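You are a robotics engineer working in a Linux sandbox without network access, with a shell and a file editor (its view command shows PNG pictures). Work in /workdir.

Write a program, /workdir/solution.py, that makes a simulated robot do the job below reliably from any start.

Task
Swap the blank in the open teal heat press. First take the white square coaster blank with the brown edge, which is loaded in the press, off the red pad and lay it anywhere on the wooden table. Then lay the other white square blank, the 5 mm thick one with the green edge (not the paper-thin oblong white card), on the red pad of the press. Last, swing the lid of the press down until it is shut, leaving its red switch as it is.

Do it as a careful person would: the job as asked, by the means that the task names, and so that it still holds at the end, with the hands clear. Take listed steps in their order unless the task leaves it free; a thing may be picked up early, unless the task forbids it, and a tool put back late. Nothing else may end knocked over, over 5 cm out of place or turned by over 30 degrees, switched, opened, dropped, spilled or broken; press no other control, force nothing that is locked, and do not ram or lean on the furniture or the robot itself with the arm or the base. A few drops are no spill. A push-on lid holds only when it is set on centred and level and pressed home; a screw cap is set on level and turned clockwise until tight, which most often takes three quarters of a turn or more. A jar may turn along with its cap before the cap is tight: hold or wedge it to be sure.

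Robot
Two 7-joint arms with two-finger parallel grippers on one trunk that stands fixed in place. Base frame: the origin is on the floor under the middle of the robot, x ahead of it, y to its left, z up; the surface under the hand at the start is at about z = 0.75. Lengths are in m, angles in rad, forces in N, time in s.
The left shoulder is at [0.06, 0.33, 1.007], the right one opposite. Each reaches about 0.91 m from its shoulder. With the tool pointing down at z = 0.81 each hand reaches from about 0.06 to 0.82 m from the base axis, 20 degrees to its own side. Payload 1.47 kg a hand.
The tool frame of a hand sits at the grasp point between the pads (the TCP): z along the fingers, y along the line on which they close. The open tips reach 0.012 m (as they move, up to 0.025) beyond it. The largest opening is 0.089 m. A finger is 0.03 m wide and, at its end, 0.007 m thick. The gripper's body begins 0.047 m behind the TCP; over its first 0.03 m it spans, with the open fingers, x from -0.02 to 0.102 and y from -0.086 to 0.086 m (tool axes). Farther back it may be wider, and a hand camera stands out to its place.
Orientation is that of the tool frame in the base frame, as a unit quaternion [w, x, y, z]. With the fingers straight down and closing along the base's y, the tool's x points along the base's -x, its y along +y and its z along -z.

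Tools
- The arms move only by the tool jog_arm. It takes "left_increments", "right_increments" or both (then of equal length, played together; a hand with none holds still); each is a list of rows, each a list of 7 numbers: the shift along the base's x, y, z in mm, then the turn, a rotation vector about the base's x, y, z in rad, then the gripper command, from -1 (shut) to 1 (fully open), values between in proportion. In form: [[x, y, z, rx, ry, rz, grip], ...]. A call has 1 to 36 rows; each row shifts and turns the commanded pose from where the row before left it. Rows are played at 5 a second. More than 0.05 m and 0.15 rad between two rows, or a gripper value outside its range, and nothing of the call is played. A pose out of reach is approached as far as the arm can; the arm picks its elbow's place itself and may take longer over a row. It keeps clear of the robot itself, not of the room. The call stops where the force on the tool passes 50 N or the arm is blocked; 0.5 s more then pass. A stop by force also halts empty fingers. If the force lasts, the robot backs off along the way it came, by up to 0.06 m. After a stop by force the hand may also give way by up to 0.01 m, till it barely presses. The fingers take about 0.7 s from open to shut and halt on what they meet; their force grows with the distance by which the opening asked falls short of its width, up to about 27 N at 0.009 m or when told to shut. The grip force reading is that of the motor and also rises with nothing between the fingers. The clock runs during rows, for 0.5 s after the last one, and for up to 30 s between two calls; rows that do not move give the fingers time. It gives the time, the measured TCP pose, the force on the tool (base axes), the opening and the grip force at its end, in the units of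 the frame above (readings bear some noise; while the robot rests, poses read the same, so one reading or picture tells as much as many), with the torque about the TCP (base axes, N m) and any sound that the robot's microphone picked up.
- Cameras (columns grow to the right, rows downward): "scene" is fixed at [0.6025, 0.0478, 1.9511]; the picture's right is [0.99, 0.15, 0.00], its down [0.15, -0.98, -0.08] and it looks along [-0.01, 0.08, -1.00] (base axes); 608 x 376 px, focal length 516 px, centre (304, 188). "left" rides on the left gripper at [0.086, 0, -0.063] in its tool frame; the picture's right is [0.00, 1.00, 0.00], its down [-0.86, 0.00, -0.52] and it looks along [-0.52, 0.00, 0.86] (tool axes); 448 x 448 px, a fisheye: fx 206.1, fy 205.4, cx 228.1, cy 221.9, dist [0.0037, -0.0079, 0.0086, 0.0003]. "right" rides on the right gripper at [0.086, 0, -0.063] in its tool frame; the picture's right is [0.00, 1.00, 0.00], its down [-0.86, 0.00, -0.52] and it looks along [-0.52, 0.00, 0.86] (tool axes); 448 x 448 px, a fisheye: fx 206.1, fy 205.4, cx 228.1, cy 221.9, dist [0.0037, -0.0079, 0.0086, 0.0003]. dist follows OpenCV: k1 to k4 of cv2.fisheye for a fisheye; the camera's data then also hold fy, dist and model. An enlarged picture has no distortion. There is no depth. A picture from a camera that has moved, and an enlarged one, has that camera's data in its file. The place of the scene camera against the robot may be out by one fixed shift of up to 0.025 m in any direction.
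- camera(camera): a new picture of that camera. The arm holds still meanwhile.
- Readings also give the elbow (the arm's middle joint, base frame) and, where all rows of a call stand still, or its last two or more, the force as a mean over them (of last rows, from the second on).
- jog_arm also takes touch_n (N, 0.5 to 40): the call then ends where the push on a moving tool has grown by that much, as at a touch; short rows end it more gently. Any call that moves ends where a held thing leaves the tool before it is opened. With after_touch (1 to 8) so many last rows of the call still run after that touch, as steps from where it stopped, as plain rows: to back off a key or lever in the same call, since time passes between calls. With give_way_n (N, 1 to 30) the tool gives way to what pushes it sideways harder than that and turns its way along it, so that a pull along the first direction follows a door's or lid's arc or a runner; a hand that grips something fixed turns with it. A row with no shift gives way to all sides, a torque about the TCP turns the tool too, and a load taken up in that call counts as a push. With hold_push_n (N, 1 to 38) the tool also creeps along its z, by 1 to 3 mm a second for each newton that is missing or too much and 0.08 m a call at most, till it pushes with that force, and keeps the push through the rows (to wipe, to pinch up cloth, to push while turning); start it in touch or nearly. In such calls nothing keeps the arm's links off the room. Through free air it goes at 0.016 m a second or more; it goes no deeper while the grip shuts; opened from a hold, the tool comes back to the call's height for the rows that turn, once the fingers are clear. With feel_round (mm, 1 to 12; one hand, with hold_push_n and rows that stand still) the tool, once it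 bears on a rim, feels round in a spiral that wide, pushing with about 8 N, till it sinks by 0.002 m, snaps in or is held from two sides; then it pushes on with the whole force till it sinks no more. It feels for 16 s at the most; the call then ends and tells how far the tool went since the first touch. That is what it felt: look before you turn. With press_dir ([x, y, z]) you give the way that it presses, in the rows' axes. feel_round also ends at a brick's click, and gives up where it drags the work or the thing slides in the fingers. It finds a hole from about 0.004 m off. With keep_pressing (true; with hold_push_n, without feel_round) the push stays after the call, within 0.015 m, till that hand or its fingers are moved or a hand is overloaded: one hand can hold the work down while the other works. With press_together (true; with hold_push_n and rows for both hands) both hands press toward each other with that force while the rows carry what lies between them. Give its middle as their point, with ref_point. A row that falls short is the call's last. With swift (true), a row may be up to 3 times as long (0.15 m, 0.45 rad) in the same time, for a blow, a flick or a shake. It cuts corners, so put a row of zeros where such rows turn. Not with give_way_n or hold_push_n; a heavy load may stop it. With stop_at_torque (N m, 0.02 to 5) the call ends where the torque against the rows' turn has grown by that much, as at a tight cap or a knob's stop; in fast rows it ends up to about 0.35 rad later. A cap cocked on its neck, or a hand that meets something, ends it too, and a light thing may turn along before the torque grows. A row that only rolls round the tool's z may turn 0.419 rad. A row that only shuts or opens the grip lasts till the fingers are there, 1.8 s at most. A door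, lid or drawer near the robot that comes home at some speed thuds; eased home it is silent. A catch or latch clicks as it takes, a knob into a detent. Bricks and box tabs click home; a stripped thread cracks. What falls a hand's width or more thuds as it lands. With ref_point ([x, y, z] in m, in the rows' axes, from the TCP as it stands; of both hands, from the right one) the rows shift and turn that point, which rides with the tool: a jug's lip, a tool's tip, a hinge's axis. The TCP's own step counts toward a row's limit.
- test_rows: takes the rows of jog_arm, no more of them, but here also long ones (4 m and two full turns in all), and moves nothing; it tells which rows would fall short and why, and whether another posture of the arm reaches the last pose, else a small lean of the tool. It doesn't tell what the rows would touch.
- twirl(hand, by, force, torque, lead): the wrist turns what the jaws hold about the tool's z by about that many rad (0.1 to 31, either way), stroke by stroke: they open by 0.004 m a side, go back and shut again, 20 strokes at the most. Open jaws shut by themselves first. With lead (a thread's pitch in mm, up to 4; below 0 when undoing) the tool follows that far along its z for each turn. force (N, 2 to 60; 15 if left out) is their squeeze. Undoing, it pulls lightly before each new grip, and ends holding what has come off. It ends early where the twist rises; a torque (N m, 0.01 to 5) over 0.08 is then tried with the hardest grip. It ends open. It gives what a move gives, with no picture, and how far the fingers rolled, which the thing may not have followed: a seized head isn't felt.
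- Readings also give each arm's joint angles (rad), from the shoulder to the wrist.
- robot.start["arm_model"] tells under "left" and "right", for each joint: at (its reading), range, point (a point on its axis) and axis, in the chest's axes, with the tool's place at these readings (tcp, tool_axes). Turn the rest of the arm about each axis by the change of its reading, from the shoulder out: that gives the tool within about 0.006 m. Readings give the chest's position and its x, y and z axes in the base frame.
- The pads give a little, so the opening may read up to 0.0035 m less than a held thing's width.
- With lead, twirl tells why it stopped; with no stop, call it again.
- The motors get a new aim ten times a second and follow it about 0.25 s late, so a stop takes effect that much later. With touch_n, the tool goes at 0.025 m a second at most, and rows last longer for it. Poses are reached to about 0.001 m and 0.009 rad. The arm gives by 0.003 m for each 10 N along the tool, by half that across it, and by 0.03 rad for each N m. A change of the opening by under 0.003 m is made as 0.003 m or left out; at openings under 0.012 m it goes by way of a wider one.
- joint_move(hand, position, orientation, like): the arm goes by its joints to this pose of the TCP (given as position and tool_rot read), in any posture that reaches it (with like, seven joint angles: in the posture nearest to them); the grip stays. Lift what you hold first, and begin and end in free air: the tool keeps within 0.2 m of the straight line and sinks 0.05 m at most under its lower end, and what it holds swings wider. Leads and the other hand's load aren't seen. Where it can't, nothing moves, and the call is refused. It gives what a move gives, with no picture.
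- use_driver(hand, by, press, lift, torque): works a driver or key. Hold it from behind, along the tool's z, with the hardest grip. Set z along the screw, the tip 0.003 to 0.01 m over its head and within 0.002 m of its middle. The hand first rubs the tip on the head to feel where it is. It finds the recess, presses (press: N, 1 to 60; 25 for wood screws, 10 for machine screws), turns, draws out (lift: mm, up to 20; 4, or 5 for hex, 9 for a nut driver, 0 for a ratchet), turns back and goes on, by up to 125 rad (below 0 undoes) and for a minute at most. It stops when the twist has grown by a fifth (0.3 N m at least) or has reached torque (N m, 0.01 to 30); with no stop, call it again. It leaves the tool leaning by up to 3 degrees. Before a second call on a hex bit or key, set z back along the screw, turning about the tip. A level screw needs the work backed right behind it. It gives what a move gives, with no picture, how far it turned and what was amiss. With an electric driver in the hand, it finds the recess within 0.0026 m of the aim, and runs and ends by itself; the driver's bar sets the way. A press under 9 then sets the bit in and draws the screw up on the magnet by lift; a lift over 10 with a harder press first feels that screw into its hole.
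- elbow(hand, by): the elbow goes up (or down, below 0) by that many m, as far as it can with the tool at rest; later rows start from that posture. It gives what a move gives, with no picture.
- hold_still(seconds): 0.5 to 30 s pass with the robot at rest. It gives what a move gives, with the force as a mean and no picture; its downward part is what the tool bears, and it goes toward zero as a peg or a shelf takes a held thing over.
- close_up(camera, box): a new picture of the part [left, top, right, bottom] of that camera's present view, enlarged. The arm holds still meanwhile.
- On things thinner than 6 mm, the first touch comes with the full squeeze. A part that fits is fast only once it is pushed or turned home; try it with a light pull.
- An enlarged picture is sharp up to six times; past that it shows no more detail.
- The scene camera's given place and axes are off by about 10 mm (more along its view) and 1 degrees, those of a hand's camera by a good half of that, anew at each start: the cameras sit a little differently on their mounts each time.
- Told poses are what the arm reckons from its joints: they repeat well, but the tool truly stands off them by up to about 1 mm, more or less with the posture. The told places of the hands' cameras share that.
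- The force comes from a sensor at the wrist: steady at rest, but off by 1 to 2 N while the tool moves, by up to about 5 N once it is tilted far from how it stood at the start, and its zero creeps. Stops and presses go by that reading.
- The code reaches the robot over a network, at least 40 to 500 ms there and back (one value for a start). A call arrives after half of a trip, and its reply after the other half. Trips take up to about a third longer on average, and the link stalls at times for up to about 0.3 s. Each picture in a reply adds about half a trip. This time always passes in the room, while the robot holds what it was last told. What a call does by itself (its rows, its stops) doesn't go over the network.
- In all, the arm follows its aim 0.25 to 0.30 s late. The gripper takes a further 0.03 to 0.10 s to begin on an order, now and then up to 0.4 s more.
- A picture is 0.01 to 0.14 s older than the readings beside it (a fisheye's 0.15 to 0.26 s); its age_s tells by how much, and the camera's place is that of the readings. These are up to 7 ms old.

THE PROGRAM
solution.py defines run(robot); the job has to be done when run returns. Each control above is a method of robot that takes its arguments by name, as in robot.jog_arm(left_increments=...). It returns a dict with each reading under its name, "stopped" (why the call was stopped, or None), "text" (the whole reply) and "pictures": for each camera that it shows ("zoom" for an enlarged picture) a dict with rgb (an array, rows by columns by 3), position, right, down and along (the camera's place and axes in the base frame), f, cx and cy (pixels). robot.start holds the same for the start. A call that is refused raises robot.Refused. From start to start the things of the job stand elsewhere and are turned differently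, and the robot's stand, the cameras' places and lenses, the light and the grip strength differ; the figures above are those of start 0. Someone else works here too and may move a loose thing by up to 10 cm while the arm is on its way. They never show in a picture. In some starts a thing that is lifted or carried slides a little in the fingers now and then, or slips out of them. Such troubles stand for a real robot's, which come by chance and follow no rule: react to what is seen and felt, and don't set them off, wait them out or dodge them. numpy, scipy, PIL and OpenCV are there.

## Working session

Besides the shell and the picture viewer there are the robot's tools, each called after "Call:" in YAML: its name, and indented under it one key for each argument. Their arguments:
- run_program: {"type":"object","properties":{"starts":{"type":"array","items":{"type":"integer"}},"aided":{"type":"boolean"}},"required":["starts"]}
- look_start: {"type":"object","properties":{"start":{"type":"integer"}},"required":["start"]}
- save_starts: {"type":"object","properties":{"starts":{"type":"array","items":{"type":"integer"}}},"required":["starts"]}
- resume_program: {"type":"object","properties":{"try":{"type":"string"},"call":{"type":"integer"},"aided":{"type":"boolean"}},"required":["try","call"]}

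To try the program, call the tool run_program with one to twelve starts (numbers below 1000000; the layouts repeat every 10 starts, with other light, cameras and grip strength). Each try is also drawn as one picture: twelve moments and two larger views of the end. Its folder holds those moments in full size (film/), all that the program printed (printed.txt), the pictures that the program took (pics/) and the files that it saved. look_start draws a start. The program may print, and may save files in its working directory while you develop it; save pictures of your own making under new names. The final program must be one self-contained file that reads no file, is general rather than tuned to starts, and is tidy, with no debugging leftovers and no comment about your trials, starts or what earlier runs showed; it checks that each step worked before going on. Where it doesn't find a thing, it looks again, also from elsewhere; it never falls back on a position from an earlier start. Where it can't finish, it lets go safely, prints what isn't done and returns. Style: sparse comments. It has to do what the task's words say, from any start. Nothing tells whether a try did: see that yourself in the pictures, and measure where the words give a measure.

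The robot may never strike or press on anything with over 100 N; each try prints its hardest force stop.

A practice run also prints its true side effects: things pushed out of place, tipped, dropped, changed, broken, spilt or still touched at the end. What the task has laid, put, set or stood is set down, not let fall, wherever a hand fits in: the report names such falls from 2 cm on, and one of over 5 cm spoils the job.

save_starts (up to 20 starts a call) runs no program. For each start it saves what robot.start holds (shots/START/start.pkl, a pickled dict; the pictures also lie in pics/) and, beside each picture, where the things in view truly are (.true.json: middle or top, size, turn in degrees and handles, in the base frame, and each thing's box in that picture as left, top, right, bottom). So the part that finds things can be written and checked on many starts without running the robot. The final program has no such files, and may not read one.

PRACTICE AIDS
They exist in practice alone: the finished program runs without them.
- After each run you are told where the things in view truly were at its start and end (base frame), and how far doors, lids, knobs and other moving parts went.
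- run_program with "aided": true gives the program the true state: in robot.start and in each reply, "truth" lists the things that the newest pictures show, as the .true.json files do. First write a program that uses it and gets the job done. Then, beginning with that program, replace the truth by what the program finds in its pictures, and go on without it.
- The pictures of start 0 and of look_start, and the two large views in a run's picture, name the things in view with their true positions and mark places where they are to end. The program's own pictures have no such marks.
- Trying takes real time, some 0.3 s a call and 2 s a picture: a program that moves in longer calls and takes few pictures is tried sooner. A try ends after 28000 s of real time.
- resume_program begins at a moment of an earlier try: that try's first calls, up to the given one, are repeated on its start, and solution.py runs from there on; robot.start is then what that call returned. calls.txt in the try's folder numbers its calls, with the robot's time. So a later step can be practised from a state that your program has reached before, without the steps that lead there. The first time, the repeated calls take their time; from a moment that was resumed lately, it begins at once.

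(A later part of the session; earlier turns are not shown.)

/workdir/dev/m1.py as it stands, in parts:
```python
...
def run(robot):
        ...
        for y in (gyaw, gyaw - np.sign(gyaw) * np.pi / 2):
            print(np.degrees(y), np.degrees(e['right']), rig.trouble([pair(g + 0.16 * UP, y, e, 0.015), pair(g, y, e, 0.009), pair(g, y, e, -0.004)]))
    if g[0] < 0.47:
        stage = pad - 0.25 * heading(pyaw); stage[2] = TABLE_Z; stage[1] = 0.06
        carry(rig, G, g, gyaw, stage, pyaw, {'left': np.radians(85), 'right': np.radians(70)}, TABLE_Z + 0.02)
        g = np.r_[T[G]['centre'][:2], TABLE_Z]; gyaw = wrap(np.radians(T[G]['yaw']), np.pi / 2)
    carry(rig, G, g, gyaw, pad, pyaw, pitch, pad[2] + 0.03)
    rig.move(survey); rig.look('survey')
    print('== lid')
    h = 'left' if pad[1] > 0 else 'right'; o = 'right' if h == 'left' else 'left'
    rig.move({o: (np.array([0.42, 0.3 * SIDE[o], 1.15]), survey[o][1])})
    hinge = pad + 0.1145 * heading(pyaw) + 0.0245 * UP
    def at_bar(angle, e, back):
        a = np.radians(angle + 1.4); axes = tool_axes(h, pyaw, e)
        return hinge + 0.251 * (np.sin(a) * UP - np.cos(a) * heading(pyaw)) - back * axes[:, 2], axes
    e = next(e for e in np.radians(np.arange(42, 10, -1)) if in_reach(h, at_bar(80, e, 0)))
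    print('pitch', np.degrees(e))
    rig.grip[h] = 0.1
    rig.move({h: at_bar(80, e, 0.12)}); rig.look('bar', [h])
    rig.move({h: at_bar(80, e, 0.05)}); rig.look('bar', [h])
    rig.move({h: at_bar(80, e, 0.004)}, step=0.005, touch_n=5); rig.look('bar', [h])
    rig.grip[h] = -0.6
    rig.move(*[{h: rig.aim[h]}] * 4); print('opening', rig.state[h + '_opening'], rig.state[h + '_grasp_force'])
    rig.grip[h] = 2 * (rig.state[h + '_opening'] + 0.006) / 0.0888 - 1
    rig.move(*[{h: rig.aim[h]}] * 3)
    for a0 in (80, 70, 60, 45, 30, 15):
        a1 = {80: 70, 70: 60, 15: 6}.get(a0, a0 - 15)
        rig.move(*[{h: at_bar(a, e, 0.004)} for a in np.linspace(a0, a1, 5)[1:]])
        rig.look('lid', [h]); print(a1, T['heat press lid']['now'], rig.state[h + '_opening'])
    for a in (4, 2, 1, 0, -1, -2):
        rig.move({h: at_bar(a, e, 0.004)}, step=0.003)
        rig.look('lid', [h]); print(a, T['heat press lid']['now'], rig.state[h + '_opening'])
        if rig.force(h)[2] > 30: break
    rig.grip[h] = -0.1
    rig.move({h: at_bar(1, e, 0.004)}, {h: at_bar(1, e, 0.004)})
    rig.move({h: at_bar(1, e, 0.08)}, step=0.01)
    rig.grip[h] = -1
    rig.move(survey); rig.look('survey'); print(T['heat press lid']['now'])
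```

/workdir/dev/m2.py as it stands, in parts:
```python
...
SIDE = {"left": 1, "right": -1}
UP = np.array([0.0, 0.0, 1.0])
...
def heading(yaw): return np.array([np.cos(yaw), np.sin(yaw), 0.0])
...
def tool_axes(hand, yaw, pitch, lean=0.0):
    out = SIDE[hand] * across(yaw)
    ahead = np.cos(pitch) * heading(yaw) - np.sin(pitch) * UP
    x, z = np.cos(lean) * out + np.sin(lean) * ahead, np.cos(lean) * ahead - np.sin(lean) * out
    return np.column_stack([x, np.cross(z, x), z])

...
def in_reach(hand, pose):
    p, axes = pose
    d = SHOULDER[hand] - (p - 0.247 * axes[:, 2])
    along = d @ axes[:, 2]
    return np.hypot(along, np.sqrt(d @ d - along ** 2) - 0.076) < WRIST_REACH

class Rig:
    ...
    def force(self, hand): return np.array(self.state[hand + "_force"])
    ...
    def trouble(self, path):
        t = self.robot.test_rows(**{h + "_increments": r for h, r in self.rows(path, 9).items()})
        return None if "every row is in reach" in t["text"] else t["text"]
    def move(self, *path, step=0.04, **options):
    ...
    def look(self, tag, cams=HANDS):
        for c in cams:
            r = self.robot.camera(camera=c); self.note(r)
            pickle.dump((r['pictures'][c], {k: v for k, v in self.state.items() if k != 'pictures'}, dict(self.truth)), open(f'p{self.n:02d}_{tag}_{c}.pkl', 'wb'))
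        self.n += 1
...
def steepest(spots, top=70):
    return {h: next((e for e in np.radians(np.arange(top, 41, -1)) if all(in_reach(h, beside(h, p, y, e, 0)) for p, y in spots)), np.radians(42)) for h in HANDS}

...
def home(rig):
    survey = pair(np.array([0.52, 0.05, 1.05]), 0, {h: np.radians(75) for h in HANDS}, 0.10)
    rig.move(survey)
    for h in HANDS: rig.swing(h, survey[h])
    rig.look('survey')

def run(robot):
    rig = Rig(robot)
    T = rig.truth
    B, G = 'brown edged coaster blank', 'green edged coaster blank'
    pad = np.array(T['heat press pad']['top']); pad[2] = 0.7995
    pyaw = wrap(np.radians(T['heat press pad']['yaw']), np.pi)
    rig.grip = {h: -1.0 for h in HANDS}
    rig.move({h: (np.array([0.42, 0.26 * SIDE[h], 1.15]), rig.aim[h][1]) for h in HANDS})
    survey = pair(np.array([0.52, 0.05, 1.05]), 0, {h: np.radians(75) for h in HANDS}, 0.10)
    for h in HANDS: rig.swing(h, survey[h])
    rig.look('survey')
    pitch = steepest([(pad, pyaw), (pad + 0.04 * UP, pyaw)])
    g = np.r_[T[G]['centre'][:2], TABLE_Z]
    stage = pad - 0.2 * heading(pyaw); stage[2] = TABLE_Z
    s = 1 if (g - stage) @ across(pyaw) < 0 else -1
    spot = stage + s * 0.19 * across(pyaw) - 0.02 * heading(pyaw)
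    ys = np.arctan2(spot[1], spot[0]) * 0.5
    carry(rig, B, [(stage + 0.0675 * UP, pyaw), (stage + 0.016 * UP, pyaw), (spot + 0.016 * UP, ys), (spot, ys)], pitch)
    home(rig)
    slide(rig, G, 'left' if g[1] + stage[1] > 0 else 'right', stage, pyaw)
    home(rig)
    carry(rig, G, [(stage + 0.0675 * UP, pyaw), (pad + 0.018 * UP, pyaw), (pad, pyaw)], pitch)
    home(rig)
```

```bash
cd /workdir; cat runs/008_start0/printed.txt | cut -c1-330 | head -90; grep -E '##|==|MOVED|lift|touch|squeeze|None|short' runs/008_start3/printed.txt | cut -c1-200
```

```text
t=2.2 | l [0.4202 0.26   1.1491] e[ 0.2  0.  -0.9] r[-0.1  0.1  0.1] F[-0.6  0.1 -0.2] q[ 1.  -0.4 -0.6  1.8 -0.3  1.7 -2.7] | r [ 0.4203 -0.2596  1.1502] e[0.3 0.4 0.2] r[ 0.1  0.  -0.1] F[-0.1  0.4  0. ] q[ 0.6 -0.4 -0.3  1.8 -0.1  1.6 -2.8] 
t=8.0 | l [0.5177 0.2109 1.0733] e[ 0.3 -0.1 -0.4] r[-0.   0.1  0. ] F[ 0.1 -0.2  0. ] q[ 0.2 -0.2  0.1  2.1 -0.   1.1  1.8] 
t=14.3 | r [ 0.5176 -0.111   1.074 ] e[0.2 0.  0.3] r[-0.2 -0.1 -0.1] F[-0.1  0.3 -0.1] q[ 0.3 -0.1  0.2  1.9 -0.1  1.1  2.1] 
== carry [0.736  0.213  0.7995] 4.000000000000005 [0.5033 0.3872 0.75  ] 18.78610573232498 {'left': np.float64(70.0), 'right': np.float64(55.0)}
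None
t=17.9 | l [0.7249 0.2882 0.9839] e[-1.1 -0.3  0.7] r[ 0.  -0.1  0.3] F[-0.1 -0.1  0. ] q[ 0.1  0.4 -0.   1.6  0.   0.8  1.7] | r [0.7308 0.1356 0.9835] e[ 0.2 -0.8  1.6] r[0.1 0.  0.3] F[-0.5  0.6  0. ] q[ 0.6  1.   0.1  0.7 -0.5  0.9  2.3] 
t=20.7 | l [0.7256 0.2836 0.8358] e[-0.8  0.1  0.6] r[ 0.  -0.1  0.3] F[ 0.  -0.2  0. ] q[ 0.1  0.6 -0.   1.7  0.   0.5  1.7] | r [0.73   0.1415 0.8338] e[-0.2  0.1 -0.1] r[0.1 0.  0.3] F[-0.2  0.5  0.2] q[ 0.7  1.1  0.   0.9 -0.5  0.6  2.5] 
  ## brown [0.736, 0.213, 0.802] -176.0 0 [0.8, 0.805]
t=22.8 | l [0.7258 0.2834 0.825 ] e[-0.6 -0.1  9.8] r[ 0.  -0.1  0.3] F[-0.2 -0.1  0.5] q[ 0.1  0.6 -0.   1.7  0.   0.4  1.7] stopped in row 6 (left hand): the force on the tool changed 
t=24.6 | r [0.7302 0.1411 0.8233] e[-0.  -0.3  9.4] r[0.1 0.  0.3] F[-0.2  0.   0.7] q[ 0.7  1.2  0.   0.9 -0.5  0.6  2.5] stopped in row 6 (right hand): the force on the tool changed
lift {'left': np.float64(0.0022299426365400233), 'right': np.float64(0.001775965581959078)}
t=25.4 | l [0.726  0.2834 0.825 ] e[-0.4 -0.1 -0.4] r[ 0.  -0.1  0.3] F[-0.1 -0.2  0.2] q[ 0.1  0.6 -0.   1.7  0.   0.4  1.7] | r [0.7302 0.1411 0.8233] e[-0.  -0.3 -0.4] r[0.1 0.  0.3] F[-0.5 -0.2  0.6] q[ 0.7  1.2  0.   0.9 -0.5  0.6  2.5] 
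t=26.8 | l [0.7279 0.2746 0.8252] e[ 0.4  7.1 -0.2] r[ 0.   0.5 -0.1] F[0.2 6.4 0.7] q[ 0.1  0.6 -0.1  1.7  0.   0.5  1.7] | r [0.7312 0.1527 0.8233] e[ 2.1 -4.7 -0.4] r[ 0.   0.4 -0. ] F[-0.1 -6.1  1.2] q[ 0.7  1.2  0.   0.7 -0.5  0.7  2.5] 
squeeze 6.238263137811107 0.09014668129134484
  ## brown [0.737, 0.214, 0.802] -175.0 0 [0.8, 0.805]
t=27.9 | l [0.7276 0.2743 0.8421] e[ 0.1  6.8 -1.3] r[ 0.2  0.7 -0. ] F[-0.4  6.2 -0.4] q[ 0.1  0.6 -0.1  1.7  0.   0.5  1.7] | r [0.7303 0.1525 0.8396] e[ 1.2 -4.9 -2.1] r[-0.2  0.5 -0.1] F[ 0.3 -6.2 -0.5] q[ 0.7  1.2  0.   0.7 -0.5  0.7  2.5] 
squeeze 6.22326317217018 0.09014619818151014
  ## brown [0.736, 0.214, 0.819] -176.0 1 [0.816, 0.823]
t=30.9 | l [0.5288 0.2582 0.8425] e[ 0.8  4.6 -0.9] r[ 0.1  0.4 -0.2] F[-0.3  7.   0.3] q[ 0.3  0.1 -0.1  2.5 -0.1  0.2  1.9] | r [0.5333 0.1366 0.8393] e[ 3.7 -6.8 -2.4] r[ 0.   0.8 -0. ] F[-0.2 -7.4 -0.1] q[ 1.   0.6 -0.2  1.8 -0.8  0.4  3. ] 
squeeze 7.199900280306766 0.09011324207459274
  ## brown [0.538, 0.198, 0.819] -175.0 1 [0.816, 0.822]
t=32.2 | l [0.5291 0.2585 0.7914] e[ 1.1  4.9 -0.5] r[ 0.1  0.4 -0.2] F[-0.1  7.3  0.1] q[ 0.3  0.2 -0.2  2.5 -0.1  0.1  1.9] | r [0.5326 0.137  0.7882] e[ 3.  -6.4 -2. ] r[-0.1  0.8 -0. ] F[ 0.3 -7.1  0. ] q[ 1.2  0.7 -0.4  1.8 -0.6  0.3  3. ] 
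squeeze 7.2103637513683845 0.08992263845673758
  ## brown [0.538, 0.198, 0.768] -175.0 1 [0.765, 0.772]
t=35.2 | l [0.4803 0.4419 0.7918] e[-0.8  4.1 -0.1] r[ 0.2  0.5 -0.1] F[-1.8  7.   0.3] q[-0.2  0.1  0.   2.7  0.2  0.   1.5] | r [0.515  0.3255 0.7873] e[ 4.2 -6.1 -2.9] r[-0.3  1.   0.2] F[ 2.3 -6.7 -0.2] q[ 1.2  1.1 -0.3  1.  -0.3  0.6  2.6] 
squeeze 7.209663842229764 0.09000805298809693
  ## brown [0.504, 0.386, 0.768] -160.0 2 [0.764, 0.772]
t=36.2 | l [0.4804 0.4424 0.784 ] e[-0.7  4.6  0.1] r[ 0.2  0.5 -0.1] F[-2.   6.9 -0.1] q[-0.3  0.2  0.   2.7  0.2 -0.   1.5] | r [0.5148 0.3259 0.7791] e[ 4.  -5.7 -3.1] r[-0.3  0.9  0.3] F[ 1.9 -6.7  0. ] q[ 1.2  1.2 -0.3  1.  -0.3  0.6  2.6] 
squeeze 7.13012386086945 0.08994848076165729
  ## brown [0.504, 0.386, 0.76] -160.0 2 [0.755, 0.764]
t=37.5 | l [0.48   0.4425 0.7759] e[-1.1  4.7  0. ] r[ 0.1  0.6 -0.2] F[-2.2  8.3  0.2] q[-0.3  0.2  0.   2.7  0.2 -0.   1.5] | r [0.5152 0.3263 0.7734] e[ 4.4 -5.3 -0.8] r[-0.3  0.9  0.3] F[ 1.5 -8.3  1.7] q[ 1.2  1.2 -0.3  1.  -0.3  0.5  2.6] 
squeeze 8.518011321520515 0.08989217376098957
  ## brown [0.505, 0.387, 0.753] -160.0 0 [0.75, 0.755]
t=39.1 | l [0.4775 0.4505 0.7763] e[ 0.9 -0.5 -0.6] r[0.2 0.  0.3] F[0.2 0.  0. ] q[-0.4  0.2  0.1  2.7  0.2 -0.   1.4] | r [0.5156 0.3179 0.775 ] e[ 0.3 -0.5 -0.2] r[-0.1  0.1  0.3] F[-0.3  0.3  0.2] q[ 1.2  1.1 -0.3  1.1 -0.3  0.5  2.6] 
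t=41.5 | l [0.4755 0.4575 0.932 ] e[ 1.1 -0.1 -1.7] r[0.2 0.1 0.3] F[ 0.4 -0.4  0. ] q[-0.5 -0.3  0.2  2.6  0.2  0.5  1.5] | r [0.5182 0.3115 0.9323] e[ 0.6 -0.3 -0.1] r[-0.3 -0.   0.3] F[-0.2  0.4  0.1] q[ 1.2  0.9 -0.2  1.1 -0.3  0.7  2.4] 
  ## brown [0.503, 0.387, 0.752] -161.0 0 [0.75, 0.755]
t=45.6 | l [0.5185 0.2115 1.0741] e[1.1 0.5 0.4] r[-0.  -0.2 -0.3] F[ 0.   0.1 -0.4] q[-0.3 -0.3  0.5  2.1  0.1  1.1  1.7] | r [ 0.5184 -0.1098  1.074 ] e[1.  1.2 0.3] r[-0.1 -0.4 -0.1] F[-0.1  0.4 -0.1] q[ 0.8 -0.1 -0.3  1.9 -0.1  1.1  2.1] 
t=47.7 | l [0.5172 0.2107 1.0737] e[-0.2 -0.3 -0. ] r[ 0.1 -0.1  0.2] F[-0.2 -0.2 -0.5] q[ 0.2 -0.2  0.1  2.1 -0.   1.1  1.8] 
t=49.9 | r [ 0.5178 -0.1113  1.0735] e[ 0.4 -0.3 -0.2] r[-0.  -0.3  0. ] F[-0.3  0.3  0.1] q[ 0.3 -0.1  0.2  1.9 -0.1  1.1  2.1] 
== slide left [ 0.329 -0.025  0.75 ] -36.999999999999986 [0.5365 0.199  0.75  ] 4.000000000000005
t=52.3 | r [ 0.4195 -0.33    1.1004] e[-0.5  0.   0.4] r[-0.  -0.  -0.2] F[-0.3  0.3  0.2] q[ 0.2 -0.6 -0.2  2.3 -0.1  1.2  1.6] 
None
t=54.8 | l [ 0.329  -0.0251  0.9183] e[ 0.  -0.1 -0.1] r[ 0.   0.3 -0.2] F[0.1 0.5 0.2] q[ 0.5 -0.   0.4  2.2  0.   1.   1.8] 
t=56.4 | l [ 0.3288 -0.0251  0.7895] e[-0.2 -0.1 -0.9] r[ 0.   0.3 -0.2] F[0.2 0.5 0. ] q[ 0.5  0.2  0.4  2.3 -0.2  0.6  2. ] 
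  ## green [0.329, -0.025, 0.752] 143.0 0 [0.75, 0.755]
t=58.3 | l [ 0.3295 -0.0251  0.7787] e[ 0.5 -0.1  8.3] r[ 0.   0.3 -0.3] F[0.1 0.1 0.6] q[ 0.5  0.3  0.4  2.3 -0.2  0.6  2. ] stopped in row 6 (left hand): the force on the tool changed 
touch 0.0003132966822148031
t=62.1 | l [0.5358 0.1977 0.7787] e[-0.7 -1.3  0. ] r[ 0.  -0.2  0.6] F[-2.  -1.8  6. ] q[ 0.2  0.4  0.1  2.1 -0.1  0.6  1.9] 

right_force: [-0.2, 0.4, 0.5]
right_torque: [-0.05, 0.0, -0.01]
right_opening: 0.0
right_grasp_force: 22.0
right_joint angles: [0.18, -0.623, -0.154, 2.286, -0.056, 1.211, 1.621]
right_elbow: [-0.0651, -0.361, 1.275]
left joints allow a turn about the tool's z of: [5.585, -1.92]
chest position: [-0.0001, -0.0002, 1.007]
chest axes: [[1.0, 0.0, 0.0001], [0.0, 1.0, 0.0001], [-0.0001, -0.0001, 1.0]]
  ## green [0.536, 0.197, 0.752] -177.0 0 [0.75, 0.755]
t=63.7 | l [0.5348 0.1993 0.9156] e[-1.   1.6 -3.1] r[-0.2 -0.2 -0.2] F[-0.2  0.6 -0.4] q[ 0.2  0.1  0.1  2.  -0.   1.   1.9] 
  ## green [0.535, 0.197, 0.752] -177.0 0 [0.75, 0.755]
t=65.9 | l [0.5174 0.2122 1.0708] e[ 0.   1.2 -2.9] r[ 0.  -0.1 -0.3] F[ 0.1 -0.1  0. ] q[ 0.2 -0.2  0.1  2.1  0.   1.   1.8] | r [ 0.5174 -0.1106  1.0738] e[0.  0.4 0.1] r[-0.1 -0.2  0. ] F[0.2 0.1 0.2] q[ 0.3 -0.1  0.2  1.9 -0.1  1.1  2.1] 
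t=66.7 | l [0.5177 0.2109 1.0741] e[ 0.3 -0.1  0.4] r[ 0.  -0.1 -0.3] F[-0.2 -0.1 -0.2] q[ 0.2 -0.2  0.1  2.1  0.   1.1  1.8] 
t=67.6 | r [ 0.517  -0.1108  1.0735] e[-0.4  0.2 -0.2] r[-0.  -0.3 -0.1] F[-0.1  0.2  0.6] q[ 0.3 -0.1  0.2  1.9 -0.1  1.1  2.1] 
== carry [0.535 0.197 0.75 ] 2.9999999999999916 [0.736  0.213  0.7995] 4.000000000000005 {'left': np.float64(70.0), 'right': np.float64(55.0)}
None
t=70.1 | l [0.5258 0.273  0.9329] e[-0.5  0.3 -0.8] r[0.  0.1 0.4] F[-0.3 -0.2  0.2] q[ 0.1 -0.2  0.   2.4 -0.   0.5  1.8] | r [0.5283 0.1203 0.9318] e[ 0.1 -0.2 -0.6] r[-0.   0.3  0.1] F[-0.8  0.5 -0.1] q[ 0.6  0.4  0.3  1.8 -0.9  0.7  3. ] 
t=72.3 | l [0.5256 0.2675 0.7848] e[-1.  -0.2 -0.9] r[0.  0.1 0.4] F[-0.2  0.  -0.1] q[ 0.1  0.2 -0.   2.5 -0.2  0.   1.9] | r [0.5284 0.1251 0.7851] e[ 0.4 -0.4  0.7] r[-0.   0.3  0.1] F[-0.3  0.3  0.6] q[ 1.2  0.7 -0.4  1.8 -0.7  0.3  3.1] 
  ## green [0.535, 0.197, 0.752] -177.0 0 [0.75, 0.755]
t=74.2 | l [0.5266 0.2679 0.775 ] e[0.  0.2 9.3] r[0.  0.2 0.5] F[-0.3 -0.1 -0.2] q[ 0.2  0.3 -0.1  2.5 -0.2  0.   1.9] stopped in row 5 (left hand): the force on the tool changed 
t=76.0 | r [0.5278 0.1253 0.7732] e[-0.2 -0.2  8.8] r[0.  0.3 0.1] F[-0.3  0.5  0.4] q[ 1.2  0.7 -0.5  1.8 -0.6  0.2  3. ] stopped in row 6 (right hand): the force on the tool changed
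lift {'left': np.float64(0.0017299426365399672), 'right': np.float64(0.001175965581959033)}
t=76.9 | l [0.5265 0.2674 0.7751] e[-0.1 -0.3 -0.3] r[-0.1 -0.2 -0.1] F[-0.3 -0.5  0.5] q[ 0.1  0.3 -0.   2.5 -0.2 -0.   1.9] | r [0.5277 0.1252 0.7733] e[-0.3 -0.3 -0.3] r[-0.   0.3  0.1] F[-0.5  0.6  0.7] q[ 1.2  0.7 -0.5  1.8 -0.6  0.2  3. ] 
t=78.3 | l [0.5277 0.2566 0.7754] e[0.3 4.9 0. ] r[-0.   0.4 -0.7] F[-1.3  7.2  1.5] q[ 0.2  0.3 -0.1  2.5 -0.2  0.   2. ] | r [0.5301 0.135  0.7732] e[ 3.  -6.5 -0.4] r[0.  0.6 0. ] F[-0.7 -6.6  2.4] q[ 1.3  0.8 -0.5  1.8 -0.4  0.2  2.9] 
squeeze 7.460724416418753 0.0899259249394995
  ## green [0.537, 0.196, 0.752] -177.0 0 [0.75, 0.755]
t=79.4 | l [0.5272 0.2562 0.793 ] e[-0.2  4.5 -0.4] r[ 0.   0.4 -0.5] F[-0.6  6.7  0. ] q[ 0.2  0.2 -0.1  2.5 -0.2  0.1  2. ] | r [0.5305 0.1347 0.7894] e[ 3.4 -6.8 -2.2] r[-0.1  1.   0. ] F[ 0.5 -6.7  0.5] q[ 1.3  0.8 -0.6  1.8 -0.3  0.2  2.8] 
squeeze 7.274082498528573 0.09006958293048203
  ## green [0.536, 0.196, 0.769] -177.0 1 [0.766, 0.773]
t=80.8 | l [0.5281 0.2579 0.8426] e[ 0.1  4.3 -0.3] r[ 0.   0.  -0.2] F[-0.6  7.3 -0.2] q[ 0.2  0.1 -0.   2.5 -0.1  0.2  1.9] | r [0.5325 0.1364 0.839 ] e[ 2.9 -7.  -2.1] r[-0.4  1.   0.3] F[ 0.  -7.1  0.2] q[ 1.4  0.7 -0.6  1.8 -0.3  0.3  2.7] 
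squeeze 7.759023979011287 0.08991519504225472
  ## green [0.537, 0.197, 0.818] -175.0 0 [0.816, 0.821]
t=84.0 | l [0.7267 0.2742 0.8421] e[-0.8  6.7 -0.8] r[ 0.1  0.6 -0.1] F[-0.9  6.4 -0.7] q[ 0.1  0.6 -0.   1.7 -0.   0.5  1.8] | r [0.7314 0.1526 0.8384] e[ 2.3 -4.8 -2.7] r[-0.1  0.8 -0. ] F[-0.2 -5.7 -0.1] q[ 0.8  1.2 -0.3  0.8 -0.1  0.7  2.3] 
squeeze 6.615313144899696 0.09020698837954647
  ## green [0.735, 0.214, 0.818] -175.0 0 [0.815, 0.821]
t=85.0 | l [0.7272 0.2741 0.8327] e[-0.3  6.6 -0.2] r[ 0.1  0.6 -0.1] F[-0.4  5.9 -0.6] q[ 0.1  0.6 -0.   1.7 -0.   0.5  1.8] | r [0.7312 0.1525 0.8293] e[ 2.1 -4.9 -1.8] r[-0.   0.7 -0.1] F[-0.2 -5.9  0.2] q[ 0.8  1.2 -0.3  0.8 -0.1  0.7  2.3] 
squeeze 6.448239418924691 0.09010064794135694
  ## green [0.736, 0.213, 0.808] -175.0 0 [0.805, 0.811]
t=86.4 | l [0.7271 0.2739 0.8267] e[-0.4  6.4  1.8] r[ 0.   0.5 -0.1] F[-1.   6.6  2.2] q[ 0.1  0.6 -0.   1.7 -0.   0.5  1.8] | r [0.7314 0.1522 0.823 ] e[ 2.3 -5.2 -0.1] r[0.2 0.8 0. ] F[-0.9 -6.5  2. ] q[ 0.8  1.2 -0.3  0.8 -0.1  0.7  2.3] 
squeeze 7.09316822790637 0.09024192727375048
== carry [0.782  0.067  0.7995] -2.9999999999999916 [0.5722 0.2683 0.75  ] 12.557972418170316 {'left': np.float64(70.0), 'right': np.float64(69.0)}
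right hand would fall short: row 1 (row 1: the arm is stretched; short by 0.006 m and 0.0 rad; another posture of the arm reaches the last pose)
t=17.5 | l [0.7814 0.1431 0.9841] e[ 0.1 -0.1  0.9] r[-0.1 -0.2 -0.2] F[-0.2  0.   0.1] q[ 0.2  0.7  0.1  1.  -0.1  1.   1.8] | r [ 0.7674 -0.0113  0.9842] e[-5.5 -2.7  1.1] r[-0.3 -0.1 -0. ] F[-0.2  
  ## brown [0.782, 0.067, 0.802] 177.0 0 [0.8, 0.805]
lift {'left': np.float64(0.0027299426365400793), 'right': np.float64(0.0017631825991586924)}
squeeze 5.531714408332364 0.08963287034129098
  ## brown [0.784, 0.068, 0.802] 178.0 0 [0.8, 0.805]
squeeze 5.571178693821504 0.08938045884281087
  ## brown [0.783, 0.068, 0.819] 177.0 1 [0.816, 0.822]
squeeze 6.622356503125954 0.08964056273426561
  ## brown [0.584, 0.078, 0.819] 178.0 1 [0.816, 0.822]
squeeze 6.21767109359983 0.08957378609215694
  ## brown [0.583, 0.078, 0.768] 178.0 1 [0.764, 0.772]
squeeze 6.1335615910725725 0.08948726628315744
  ## brown [0.573, 0.268, 0.768] -166.0 2 [0.764, 0.772]
squeeze 6.198555142952793 0.08925911270757732
  ## brown [0.573, 0.269, 0.76] -166.0 2 [0.755, 0.764]
squeeze 6.502249462905516 0.08966962152164203
  ## brown [0.574, 0.269, 0.753] -166.0 0 [0.75, 0.755]
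  ## brown [0.572, 0.268, 0.752] -167.0 0 [0.75, 0.755]
== slide right [ 0.616 -0.133  0.75 ] 6.999999999999997 [0.5823 0.0775 0.75  ] -3.000000000000017
None
  ## green [0.616, -0.133, 0.752] 97.0 0 [0.75, 0.755]
touch 1.3296682214836153e-05
  ## green [0.581, 0.076, 0.752] 87.0 0 [0.75, 0.755]
  ## green [0.581, 0.076, 0.752] 87.0 0 [0.75, 0.755]
== carry [0.581 0.076 0.75 ] -3.000000000000017 [0.782  0.067  0.7995] -3.000000000000017 {'left': np.float64(70.0), 'right': np.float64(69.0)}
None
  ## green [0.581, 0.076, 0.752] 87.0 0 [0.75, 0.755]
lift {'left': np.float64(0.0022299426365399123), 'right': np.float64(0.0014631825991587254)}
squeeze 6.125658533560815 0.08946583929628188
  ## green [0.582, 0.077, 0.752] 88.0 0 [0.75, 0.755]
squeeze 6.301833260202404 0.08956906498559768
  ## green [0.582, 0.077, 0.77] 88.0 1 [0.766, 0.773]
squeeze 6.6565871929908 0.08979582685380201
  ## green [0.583, 0.078, 0.819] 88.0 1 [0.816, 0.822]
squeeze 5.502929632398745 0.0894950648533801
  ## green [0.784, 0.068, 0.819] 87.0 1 [0.816, 0.823]
squeeze 5.253272248710101 0.08980088570664815
  ## green [0.783, 0.068, 0.81] 87.0 1 [0.806, 0.813]
squeeze 6.062643067762349 0.08952685061830282
  ## green [0.784, 0.068, 0.802] 88.0 0 [0.8, 0.805]
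t=87.0 | l [0.7818 0.1432 0.9827] e[ 0.5  0.  -0.5] r[0.1 0.  0.2] F[-0.3 -0.1 -0.1] q[ 0.2  0.8  0.1  1.  -0.1  1.   1.8] | r [ 0.7715 -0.0086  0.9713] e[ -1.4   0.  -11.8] r[-0.  -0.  -0.1] F[0.3 0.
  ## green [0.782, 0.067, 0.802] 87.0 0 [0.8, 0.805]
```

View /workdir/runs/008_start3/film.png

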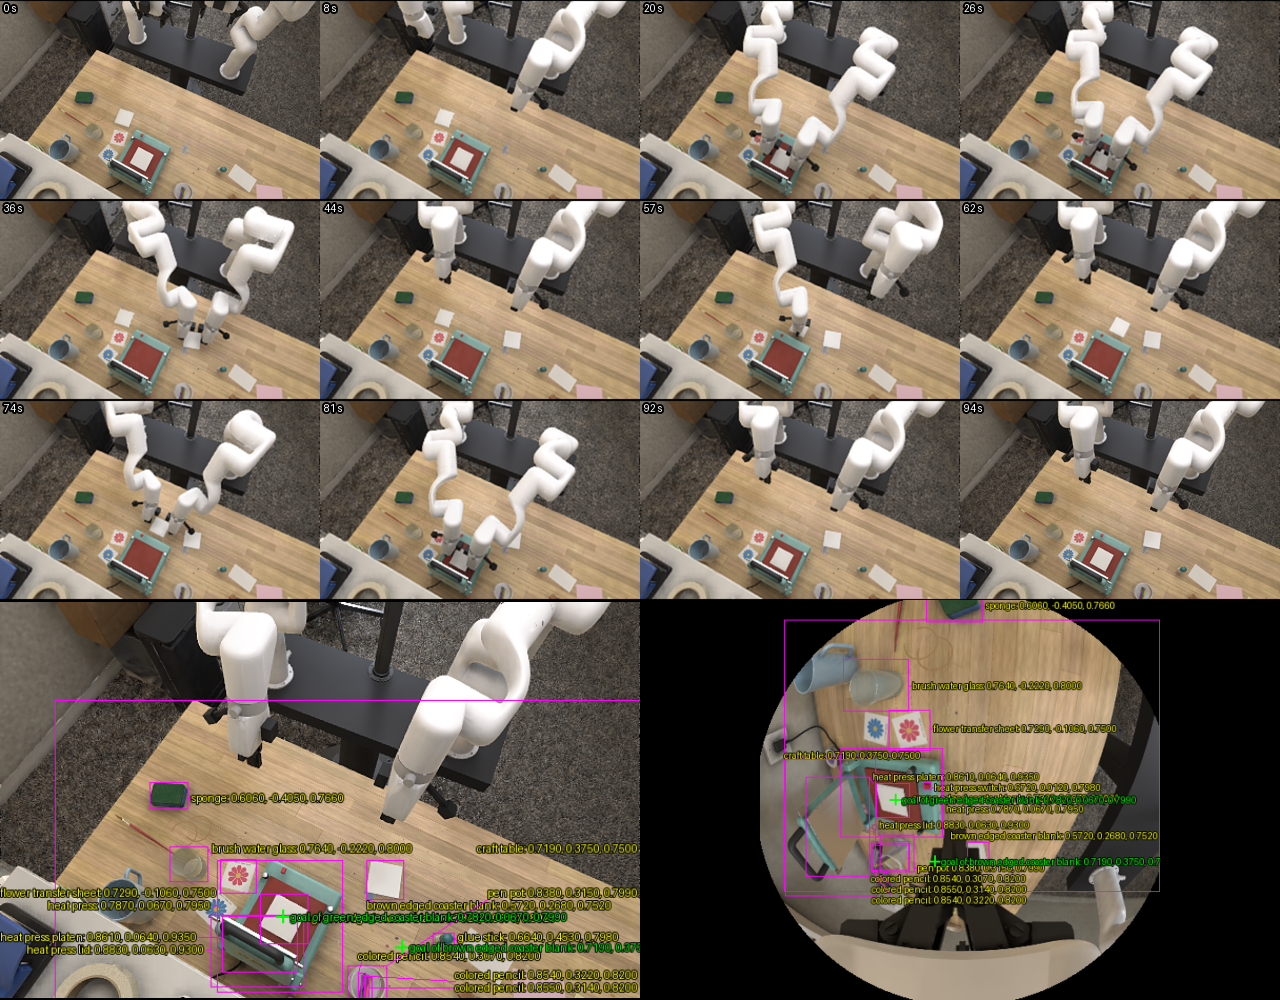

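```bash
cd /workdir; python3 - <<'EOF'
s=open('dev/m2.py').read()
s=s.replace("pitch = steepest([(pad, pyaw), (pad + 0.04 * UP, pyaw)])","pitch = steepest([(pad, pyaw), (pad + 0.16 * UP, pyaw)])")
s+='''    print('== lid')
    h = 'left' if pad[1] > 0 else 'right'; o = 'right' if h == 'left' else 'left'
    rig.move({o: (np.array([0.42, 0.33 * SIDE[o], 1.15]), survey[o][1])})
    hinge = pad + 0.1145 * heading(pyaw) + 0.0245 * UP
    def at_bar(angle, e, back):
        a = np.radians(angle + 1.4); axes = tool_axes(h, pyaw, e)
        return hinge + 0.251 * (np.sin(a) * UP - np.cos(a) * heading(pyaw)) - back * axes[:, 2], axes
    e = next(e for e in np.radians(np.arange(42, 10, -1)) if in_reach(h, at_bar(80, e, 0)))
    print('pitch', np.degrees(e))
    rig.grip[h] = 0.1
    print(rig.trouble([{h: at_bar(80, e, 0.12)}] + [{h: at_bar(a, e, 0.004)} for a in (80, 65, 50, 35, 20, 5, -4)] + [{h: at_bar(0, e, 0.08)}]))
    rig.move({h: at_bar(80, e, 0.12)}); rig.look('bar', [h])
    rig.move({h: at_bar(80, e, 0.05)}); rig.look('bar', [h])
    rig.move({h: at_bar(80, e, 0.004)}, step=0.005, touch_n=5)
    rig.grip[h] = -0.6
    rig.move(*[{h: rig.aim[h]}] * 4); print('opening', rig.state[h + '_opening'], rig.state[h + '_grasp_force'])
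    rig.grip[h] = 2 * (rig.state[h + '_opening'] + 0.006) / 0.0888 - 1
    rig.move(*[{h: rig.aim[h]}] * 3)
    for a0, a1 in ((80, 60), (60, 30), (30, 6)):
        rig.move(*[{h: at_bar(a, e, 0.004)} for a in np.linspace(a0, a1, 10)[1:]])
        rig.look('lid', [h]); print(a1, T['heat press lid']['now'], rig.state[h + '_opening'])
    for a in (4, 2, 1, 0, -1, -2, -3, -4, -5):
        rig.move({h: at_bar(a, e, 0.004)}, step=0.003)
        print(a, rig.state[h + '_opening'])
        if rig.force(h)[2] > 30 or 'click' in rig.state['text']: break
    rig.grip[h] = -0.1
    rig.move({h: at_bar(0, e, 0.004)}, {h: at_bar(0, e, 0.004)})
    rig.move({h: at_bar(0, e, 0.08)}, step=0.01)
    rig.look('shut', [h])
    rig.grip[h] = -1
    home(rig); print(T['heat press lid']['now'])
'''
open('dev/m2.py','w').write(s); open('solution.py','w').write(s)
EOF
```

```text
(no output)
```

Call:
run_program:
  starts: [1,2,4,5,7,9,10,13,16,18]
  aided: true

```text
start 1: the program ran to its end; ended at 171 s after 119 calls; force stops 0; side effects: none; picture: runs/009_start1/film.png
truly, at the start (base frame, m): brown edged coaster blank middle [0.765, 0.144, 0.802], turned -179.0 degrees; craft table top [0.684, 0.448, 0.75], turned -179.0 degrees; green edged coaster blank middle [0.344, -0.154, 0.752], turned -128.0 degrees; heat press pad top [0.765, 0.144, 0.799], turned -179.0 degrees; heat press lid middle [0.866, 0.146, 0.93], turned to 79.9 degrees (shut -1.0, open 80.0)
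truly, at the end (base frame, m): brown edged coaster blank middle [0.541, 0.33, 0.752], turned -165.0 degrees; craft table top [0.684, 0.448, 0.75], turned -179.0 degrees; heat press pad top [0.765, 0.144, 0.799], turned -179.0 degrees; heat press lid middle [0.774, 0.144, 0.83], turned to -0.1 degrees (shut -1.0, open 80.0); heat press switch middle [0.659, 0.083, 0.798], slid to 0.0 (shut 0.0, open 0.016); heat press platen middle [0.765, 0.144, 0.809], turned to 0.1 degrees (shut -2.0, open 2.0); brush water glass middle [0.764, -0.146, 0.8], turned -179.0 degrees; flower transfer sheet middle [0.722, -0.031, 0.75], turned -75.0 degrees; sponge middle [0.616, -0.338, 0.766]; heat press middle [0.77, 0.144, 0.795], turned -179.0 degrees; glue stick middle [0.625, 0.522, 0.798], turned -179.0 degrees; colored pencil middle [0.823, 0.388, 0.82], turned 176.0 degrees; colored pencil middle [0.823, 0.395, 0.82], turned -179.0 degrees; colored pencil middle [0.822, 0.402, 0.82], turned -175.0 degrees; pen pot middle [0.806, 0.395, 0.799], turned -179.0 degrees
truly, parts that move: heat press lid turns from -1 (shut) to 80 (open) degrees: 79.9 at the start, -0.1 to 80 on the way, -0.1 at the end; heat press platen turns from -2 (shut) to 2 (open) degrees: -0 at the start, -0.1 to 0.1 on the way, 0.1 at the end; heat press switch slides from 0 (shut) to 16 (open) mm: 0 at the start, 0 to 0 on the way, 0 at the end; hole punch lever turns from 0 (shut) to 16 (open) degrees: -0 at the start, -0 to -0 on the way, -0 at the end
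.   1.4] r[ 0.3  0.2 -0.2] F[-0.3  0.2 -0.3] q[ 0.2  0.7  0.1  1.2 -0.5  0.6  2.2] 
t=138.1 | l [0.7552 0.1451 1.0485] e[-1.2  1.3  1.4] r[ 0.3  0.2 -0.2] F[-1.7  0.4 -1.2] q[ 0.3  0.4 -0.   1.7 -0.6  0.4  2.4] 
60 59.2 0.0245
t=141.2 | l [0.6611 0.1434 0.9582] e[-1.2  1.2  0.8] r[ 0.3  0.2 -0.2] F[-0.7  0.1 -2.3] q[ 0.5  0.2 -0.3  2.1 -1.2  0.2  3. ] 
30 28.9 0.0245
t=144.2 | l [0.6258 0.143  0.8583] e[-1.8  1.4 -0.7] r[ 0.5  0.2 -0.2] F[-1.5 -0.2 -6.6] q[ 1.3  0.7 -1.2  2.2 -0.8 -0.3  3. ] 
6 4.0 0.0253
t=146.2 | l [0.6256 0.1429 0.8502] e[-1.1  1.3 -0.1] r[ 0.4  0.2 -0.1] F[-2.6  0.1 -8.3] q[ 1.3  0.7 -1.1  2.3 -0.7 -0.4  2.9] 
4 0.0255
t=147.7 | l [0.6255 0.1428 0.8427] e[-0.5  1.2  1.1] r[ 0.4  0.3 -0.3] F[-3.3 -0.2 -6.3] q[ 1.3  0.7 -1.1  2.3 -0.6 -0.4  2.8] 
2 0.0253
t=149.0 | l [0.625  0.1429 0.8406] e[-0.8  1.3  3.4] r[ 0.3  0.2 -0.2] F[-5.2  0.5 -1.2] q[ 1.3  0.7 -1.1  2.3 -0.5 -0.4  2.8] 
1 0.0248
t=151.0 | l [0.6251 0.1426 0.8328] e[-0.5  1.  -0. ] r[ 0.3  0.2 -0.2] F[-0.4  0.3 -0.2] q[ 1.3  0.7 -1.   2.3 -0.4 -0.4  2.7] 
0 0.0245
t=152.3 | l [0.6258 0.1429 0.8299] e[0.2 1.3 1.5] r[ 0.2  0.2 -0.4] F[1.3 0.6 2.2] q[ 1.3  0.7 -1.   2.3 -0.4 -0.4  2.6] 
-1 0.0248
t=153.6 | l [0.6263 0.1426 0.8288] e[0.7 1.  4.8] r[-0.1  0.3 -0.3] F[0.9 0.9 8. ] q[ 1.3  0.8 -1.   2.3 -0.3 -0.4  2.6] 
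-2 0.0255
t=155.0 | l [0.6275 0.1426 0.827 ] e[1.9 1.  7.3] r[-0.3  0.2 -0.3] F[ 1.3  0.7 11.8] q[ 1.3  0.8 -1.   2.3 -0.3 -0.4  2.6] 
-3 0.026
t=156.2 | l [0.6286 0.1425 0.8257] e[ 2.8  0.9 10.4] r[-0.6  0.2 -0.3] F[ 1.9  0.6 15.6] q[ 1.3  0.8 -1.   2.3 -0.3 -0.4  2.6] 
-4 0.0267
t=157.9 | l [0.6299 0.1424 0.8237] e[ 3.9  0.8 12.8] r[-1.   0.3 -0.4] F[ 2.3  1.2 20.2] q[ 1.3  0.8 -1.   2.3 -0.3 -0.4  2.6] 
-5 0.0275
t=160.0 | l [0.6253 0.1422 0.8335] e[-0.3  0.6  0.7] r[ 0.2  0.2 -0.1] F[-0.5  0.2 -0.3] q[ 1.3  0.7 -1.   2.3 -0.3 -0.4  2.6] 
t=162.6 | l [0.5679 0.1416 0.8849] e[-1.3  1.   1.2] r[ 0.2 -0.   0. ] F[-0.2  0.2 -0.3] q[ 1.7  0.6 -1.3  2.5 -0.3 -0.3  2.5] 
t=165.2 | l [0.5158 0.2118 1.0757] e[-1.6  0.8  2. ] r[-0.  -0.  -0.2] F[-0.4 -0.4 -0.3] q[ 2.6  0.3 -2.4  2.1  0.3  1.1  1.6] | r [ 0.5173 -0.1103  1.0741] e[-0.1  0.7  0.4] r[-0.1 -0.2  0.1] F[0.1 0.1 0.5] q[ 0.3 -0.1  0.2  1.9 -0.1  1.1  2.1] 
t=169.2 | l [0.517  0.2112 1.0737] e[-0.4  0.2 -0. ] r[ 0.1 -0.  -0.2] F[-0.4  0.2 -0.2] q[ 0.2 -0.2  0.1  2.1 -0.   1.1  1.8] 
t=170.3 | r [ 0.5177 -0.1114  1.0736] e[ 0.3 -0.4 -0.1] r[-0.1 -0.2  0. ] F[-0.4  0.4  0.2] q[ 0.3 -0.1  0.2  1.9 -0.1  1.1  2.1] 
-0.1

start 2: the program ran to its end; ended at 149 s after 123 calls; force stops 0; side effects: none; picture: runs/009_start2/film.png
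truly, at the start (base frame, m): brown edged coaster blank middle [0.742, 0.125, 0.802], turned 180.0 degrees; craft table top [0.668, 0.43, 0.75], turned 180.0 degrees; green edged coaster blank middle [0.513, -0.114, 0.752], turned -162.0 degrees; heat press pad top [0.742, 0.125, 0.799], turned 180.0 degrees; heat press lid middle [0.844, 0.124, 0.93], turned to 79.9 degrees (shut -1.0, open 80.0)
truly, at the end (base frame, m): brown edged coaster blank middle [0.523, 0.315, 0.752], turned -164.0 degrees; craft table top [0.668, 0.43, 0.75], turned 180.0 degrees; heat press pad top [0.743, 0.13, 0.799], turned 179.0 degrees; heat press lid middle [0.752, 0.13, 0.83], turned to -0.1 degrees (shut -1.0, open 80.0); heat press switch middle [0.635, 0.072, 0.798], slid to 0.0 (shut 0.0, open 0.016); heat press platen middle [0.743, 0.13, 0.809], turned to 0.1 degrees (shut -2.0, open 2.0); brush water glass middle [0.735, -0.165, 0.8], turned 180.0 degrees; flower transfer sheet middle [0.696, -0.05, 0.75], turned -76.0 degrees; heat press middle [0.748, 0.13, 0.795], turned 179.0 degrees; sponge middle [0.583, -0.354, 0.766]; glue stick middle [0.61, 0.506, 0.798], turned 180.0 degrees; colored pencil middle [0.805, 0.367, 0.82], turned 175.0 degrees; colored pencil middle [0.806, 0.374, 0.82], turned 180.0 degrees; colored pencil middle [0.806, 0.382, 0.82], turned -176.0 degrees; pen pot middle [0.789, 0.374, 0.799], turned 180.0 degrees; flower transfer sheet middle [0.801, -0.056, 0.75], turned -103.0 degrees
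truly, parts that move: heat press lid turns from -1 (shut) to 80 (open) degrees: 79.9 at the start, -0.1 to 79.9 on the way, -0.1 at the end; heat press switch slides from 0 (shut) to 16 (open) mm: 0 at the start, 0 to 0 on the way, 0 at the end; heat press platen turns from -2 (shut) to 2 (open) degrees: -0 at the start, -0.1 to 0.1 on the way, 0.1 at the end; hole punch lever turns from 0 (shut) to 16 (open) degrees: -0 at the start, -0 to -0 on the way, -0 at the end
 -0.3  0.1] r[0.3 0.  0.1] F[ 0.  -0.3 -0.2] q[ 0.2  0.6  0.1  1.3 -0.5  0.5  2.2] 
t=120.2 | l [0.733  0.125  1.0465] e[-0.4  0.  -0.6] r[0.3 0.1 0.1] F[ 0.1 -0.2 -1. ] q[ 0.3  0.3 -0.   1.7 -0.7  0.4  2.4] 
60 58.8 0.0244
t=122.9 | l [0.6383 0.1242 0.9557] e[-1.  -0.8 -1.7] r[ 0.4 -0.1  0.3] F[-2.2 -0.1 -4.2] q[ 0.8  0.2 -0.5  2.1 -1.2  0.2  3. ] 
30 28.2 0.0248
t=125.5 | l [0.6035 0.1248 0.8558] e[-1.1 -0.2 -3.2] r[0.6 0.3 0.2] F[-2.2 -1.2 -8. ] q[ 1.5  0.7 -1.2  2.3 -0.8 -0.3  3. ] 
6 3.1 0.0255
t=127.0 | l [0.6032 0.125  0.8477] e[-0.4  0.  -2.6] r[0.5 0.4 0.2] F[-1.9 -1.2 -8.6] q[ 1.4  0.7 -1.2  2.3 -0.7 -0.4  2.9] 
4 0.0255
t=128.2 | l [0.6029 0.1249 0.8419] e[-0.1 -0.1  0.3] r[0.3 0.3 0.1] F[-4.4 -0.8 -4.4] q[ 1.4  0.7 -1.2  2.3 -0.5 -0.4  2.8] 
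2 0.0253
t=129.2 | l [0.6038 0.1248 0.8402] e[ 1.1 -0.2  3. ] r[ 0.1  0.2 -0.1] F[-4.  -0.2 -1. ] q[ 1.4  0.7 -1.1  2.3 -0.5 -0.4  2.8] 
1 0.0248
t=131.1 | l [0.6028 0.1253 0.8318] e[ 0.2  0.3 -1. ] r[ 0.2  0.3 -0.1] F[ 0.3 -0.2  0.8] q[ 1.4  0.7 -1.1  2.4 -0.4 -0.4  2.7] 
0 0.0239
t=132.1 | l [0.6036 0.1248 0.8301] e[ 1.1 -0.2  1.7] r[ 0.   0.3 -0. ] F[1.5 0.5 4.9] q[ 1.4  0.7 -1.1  2.4 -0.3 -0.4  2.6] 
-1 0.0253
t=133.1 | l [0.6047 0.1247 0.8289] e[ 2.2 -0.3  4.9] r[-0.3  0.4 -0. ] F[ 1.4 -0.1  9.3] q[ 1.4  0.8 -1.1  2.4 -0.3 -0.4  2.6] 
-2 0.026
t=134.2 | l [0.6058 0.1246 0.8269] e[ 3.2 -0.4  7.2] r[-0.6  0.4 -0. ] F[ 1.9  0.  13.7] q[ 1.4  0.8 -1.   2.3 -0.3 -0.4  2.6] 
-3 0.0269
t=135.7 | l [0.607  0.1244 0.8255] e[ 4.2 -0.6 10.2] r[-1.1  0.4 -0.1] F[ 2.9  0.  17.4] q[ 1.4  0.8 -1.   2.3 -0.3 -0.4  2.6] 
-4 0.0276
t=136.8 | l [0.6082 0.1242 0.8236] e[ 5.2 -0.8 12.7] r[-1.3  0.5 -0.2] F[ 3.1  1.  21.6] q[ 1.4  0.8 -1.   2.3 -0.3 -0.4  2.6] 
-5 0.0283
t=138.6 | l [0.6032 0.1244 0.8322] e[ 0.6 -0.6 -0.6] r[0.1 0.5 0. ] F[-0.1 -0.2  0. ] q[ 1.4  0.7 -1.1  2.4 -0.3 -0.4  2.6] 
t=140.8 | l [0.5464 0.1254 0.8832] e[ 0.3  0.4 -0.5] r[ 0.1  0.4 -0. ] F[ 0.1 -0.5  0. ] q[ 1.8  0.6 -1.4  2.6 -0.2 -0.3  2.5] 
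t=143.8 | l [0.5173 0.2105 1.074 ] e[-0.1 -0.5  0.3] r[-0.2  0.3 -0.2] F[-0.3 -0.4 -0.1] q[ 2.6  0.3 -2.4  2.1  0.2  1.1  1.6] | r [ 0.5172 -0.111   1.0744] e[-0.2  0.   0.7] r[-0.  -0.1  0. ] F[-0.2 -0.3  0.3] q[ 0.3 -0.1  0.2  1.9 -0.1  1.1  2.1] 
t=147.4 | l [0.5172 0.2105 1.0739] e[-0.2 -0.5  0.2] r[ 0.2 -0.1  0.1] F[ 0.3 -0.2  0.1] q[ 0.2 -0.2  0.1  2.1 -0.   1.1  1.8] 
t=149.1 | r [ 0.5173 -0.1104  1.0743] e[-0.1  0.6  0.6] r[-0.  -0.1  0. ] F[-0.1  0.   0.2] q[ 0.3 -0.1  0.2  1.9 -0.1  1.1  2.1] 
-0.1

start 4: the program ran to its end; ended at 177 s after 119 calls; force stops 0; side effects: none; picture: runs/009_start4/film.png
truly, at the start (base frame, m): brown edged coaster blank middle [0.794, 0.145, 0.802], turned -176.0 degrees; craft table top [0.695, 0.444, 0.75], turned -176.0 degrees; green edged coaster blank middle [0.403, -0.19, 0.752], turned -10.0 degrees; heat press pad top [0.794, 0.145, 0.799], turned -176.0 degrees; heat press lid middle [0.895, 0.153, 0.93], turned to 79.9 degrees (shut -1.0, open 80.0)
truly, at the end (base frame, m): brown edged coaster blank middle [0.562, 0.318, 0.752], turned -165.0 degrees; craft table top [0.695, 0.444, 0.75], turned -176.0 degrees; heat press pad top [0.794, 0.145, 0.799], turned -176.0 degrees; heat press lid middle [0.803, 0.146, 0.83], turned to -0.1 degrees (shut -1.0, open 80.0); heat press switch middle [0.692, 0.078, 0.798], slid to 0.0 (shut 0.0, open 0.016); heat press platen middle [0.794, 0.145, 0.809], turned to 0.1 degrees (shut -2.0, open 2.0); brush water glass middle [0.81, -0.144, 0.8], turned -176.0 degrees; flower transfer sheet middle [0.762, -0.033, 0.75], turned -72.0 degrees; sponge middle [0.674, -0.345, 0.766]; heat press middle [0.799, 0.146, 0.795], turned -176.0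 degrees; glue stick middle [0.632, 0.514, 0.798], turned -176.0 degrees; colored pencil middle [0.838, 0.392, 0.82], turned 180.0 degrees
truly, parts that move: heat press lid turns from -1 (shut) to 80 (open) degrees: 79.9 at the start, -0.1 to 79.9 on the way, -0.1 at the end; heat press switch slides from 0 (shut) to 16 (open) mm: 0 at the start, 0 to 0 on the way, 0 at the end; heat press platen turns from -2 (shut) to 2 (open) degrees: -0 at the start, -0.1 to 0.1 on the way, 0.1 at the end; hole punch lever turns from 0 (shut) to 16 (open) degrees: -0 at the start, -0 to -0 on the way, -0 at the end
.7 -0.8] r[ 0.1 -0.   0.1] F[-0.7 -1.   0.8] q[ 0.2  0.8  0.   0.9 -0.4  0.7  2.1] 
t=141.2 | l [0.7854 0.1442 1.0462] e[ 0.  -0.2 -0.9] r[ 0.1 -0.   0.1] F[-1.3 -0.8 -0.3] q[ 0.3  0.5 -0.1  1.5 -0.6  0.4  2.4] 
60 59.0 0.0244
t=144.4 | l [0.6919 0.1372 0.956 ] e[ 0.4 -0.6 -1.4] r[ 0.1 -0.   0.1] F[ 0.2 -0.9 -3. ] q[ 0.6  0.3 -0.4  1.9 -1.1  0.2  3. ] 
30 28.7 0.0244
t=147.5 | l [0.6564 0.1339 0.8563] e[-0.6 -1.5 -2.7] r[ 0.3 -0.1  0.1] F[-3.  -1.8 -6.1] q[ 1.2  0.7 -1.1  2.1 -0.8 -0.2  3.1] 
6 3.6 0.0252
t=149.5 | l [0.656  0.1342 0.8469] e[ 0.  -1.1 -3.4] r[ 0.3 -0.2  0.1] F[-2.9 -2.1 -8.5] q[ 1.2  0.8 -1.1  2.1 -0.8 -0.3  3.1] 
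4 0.0256
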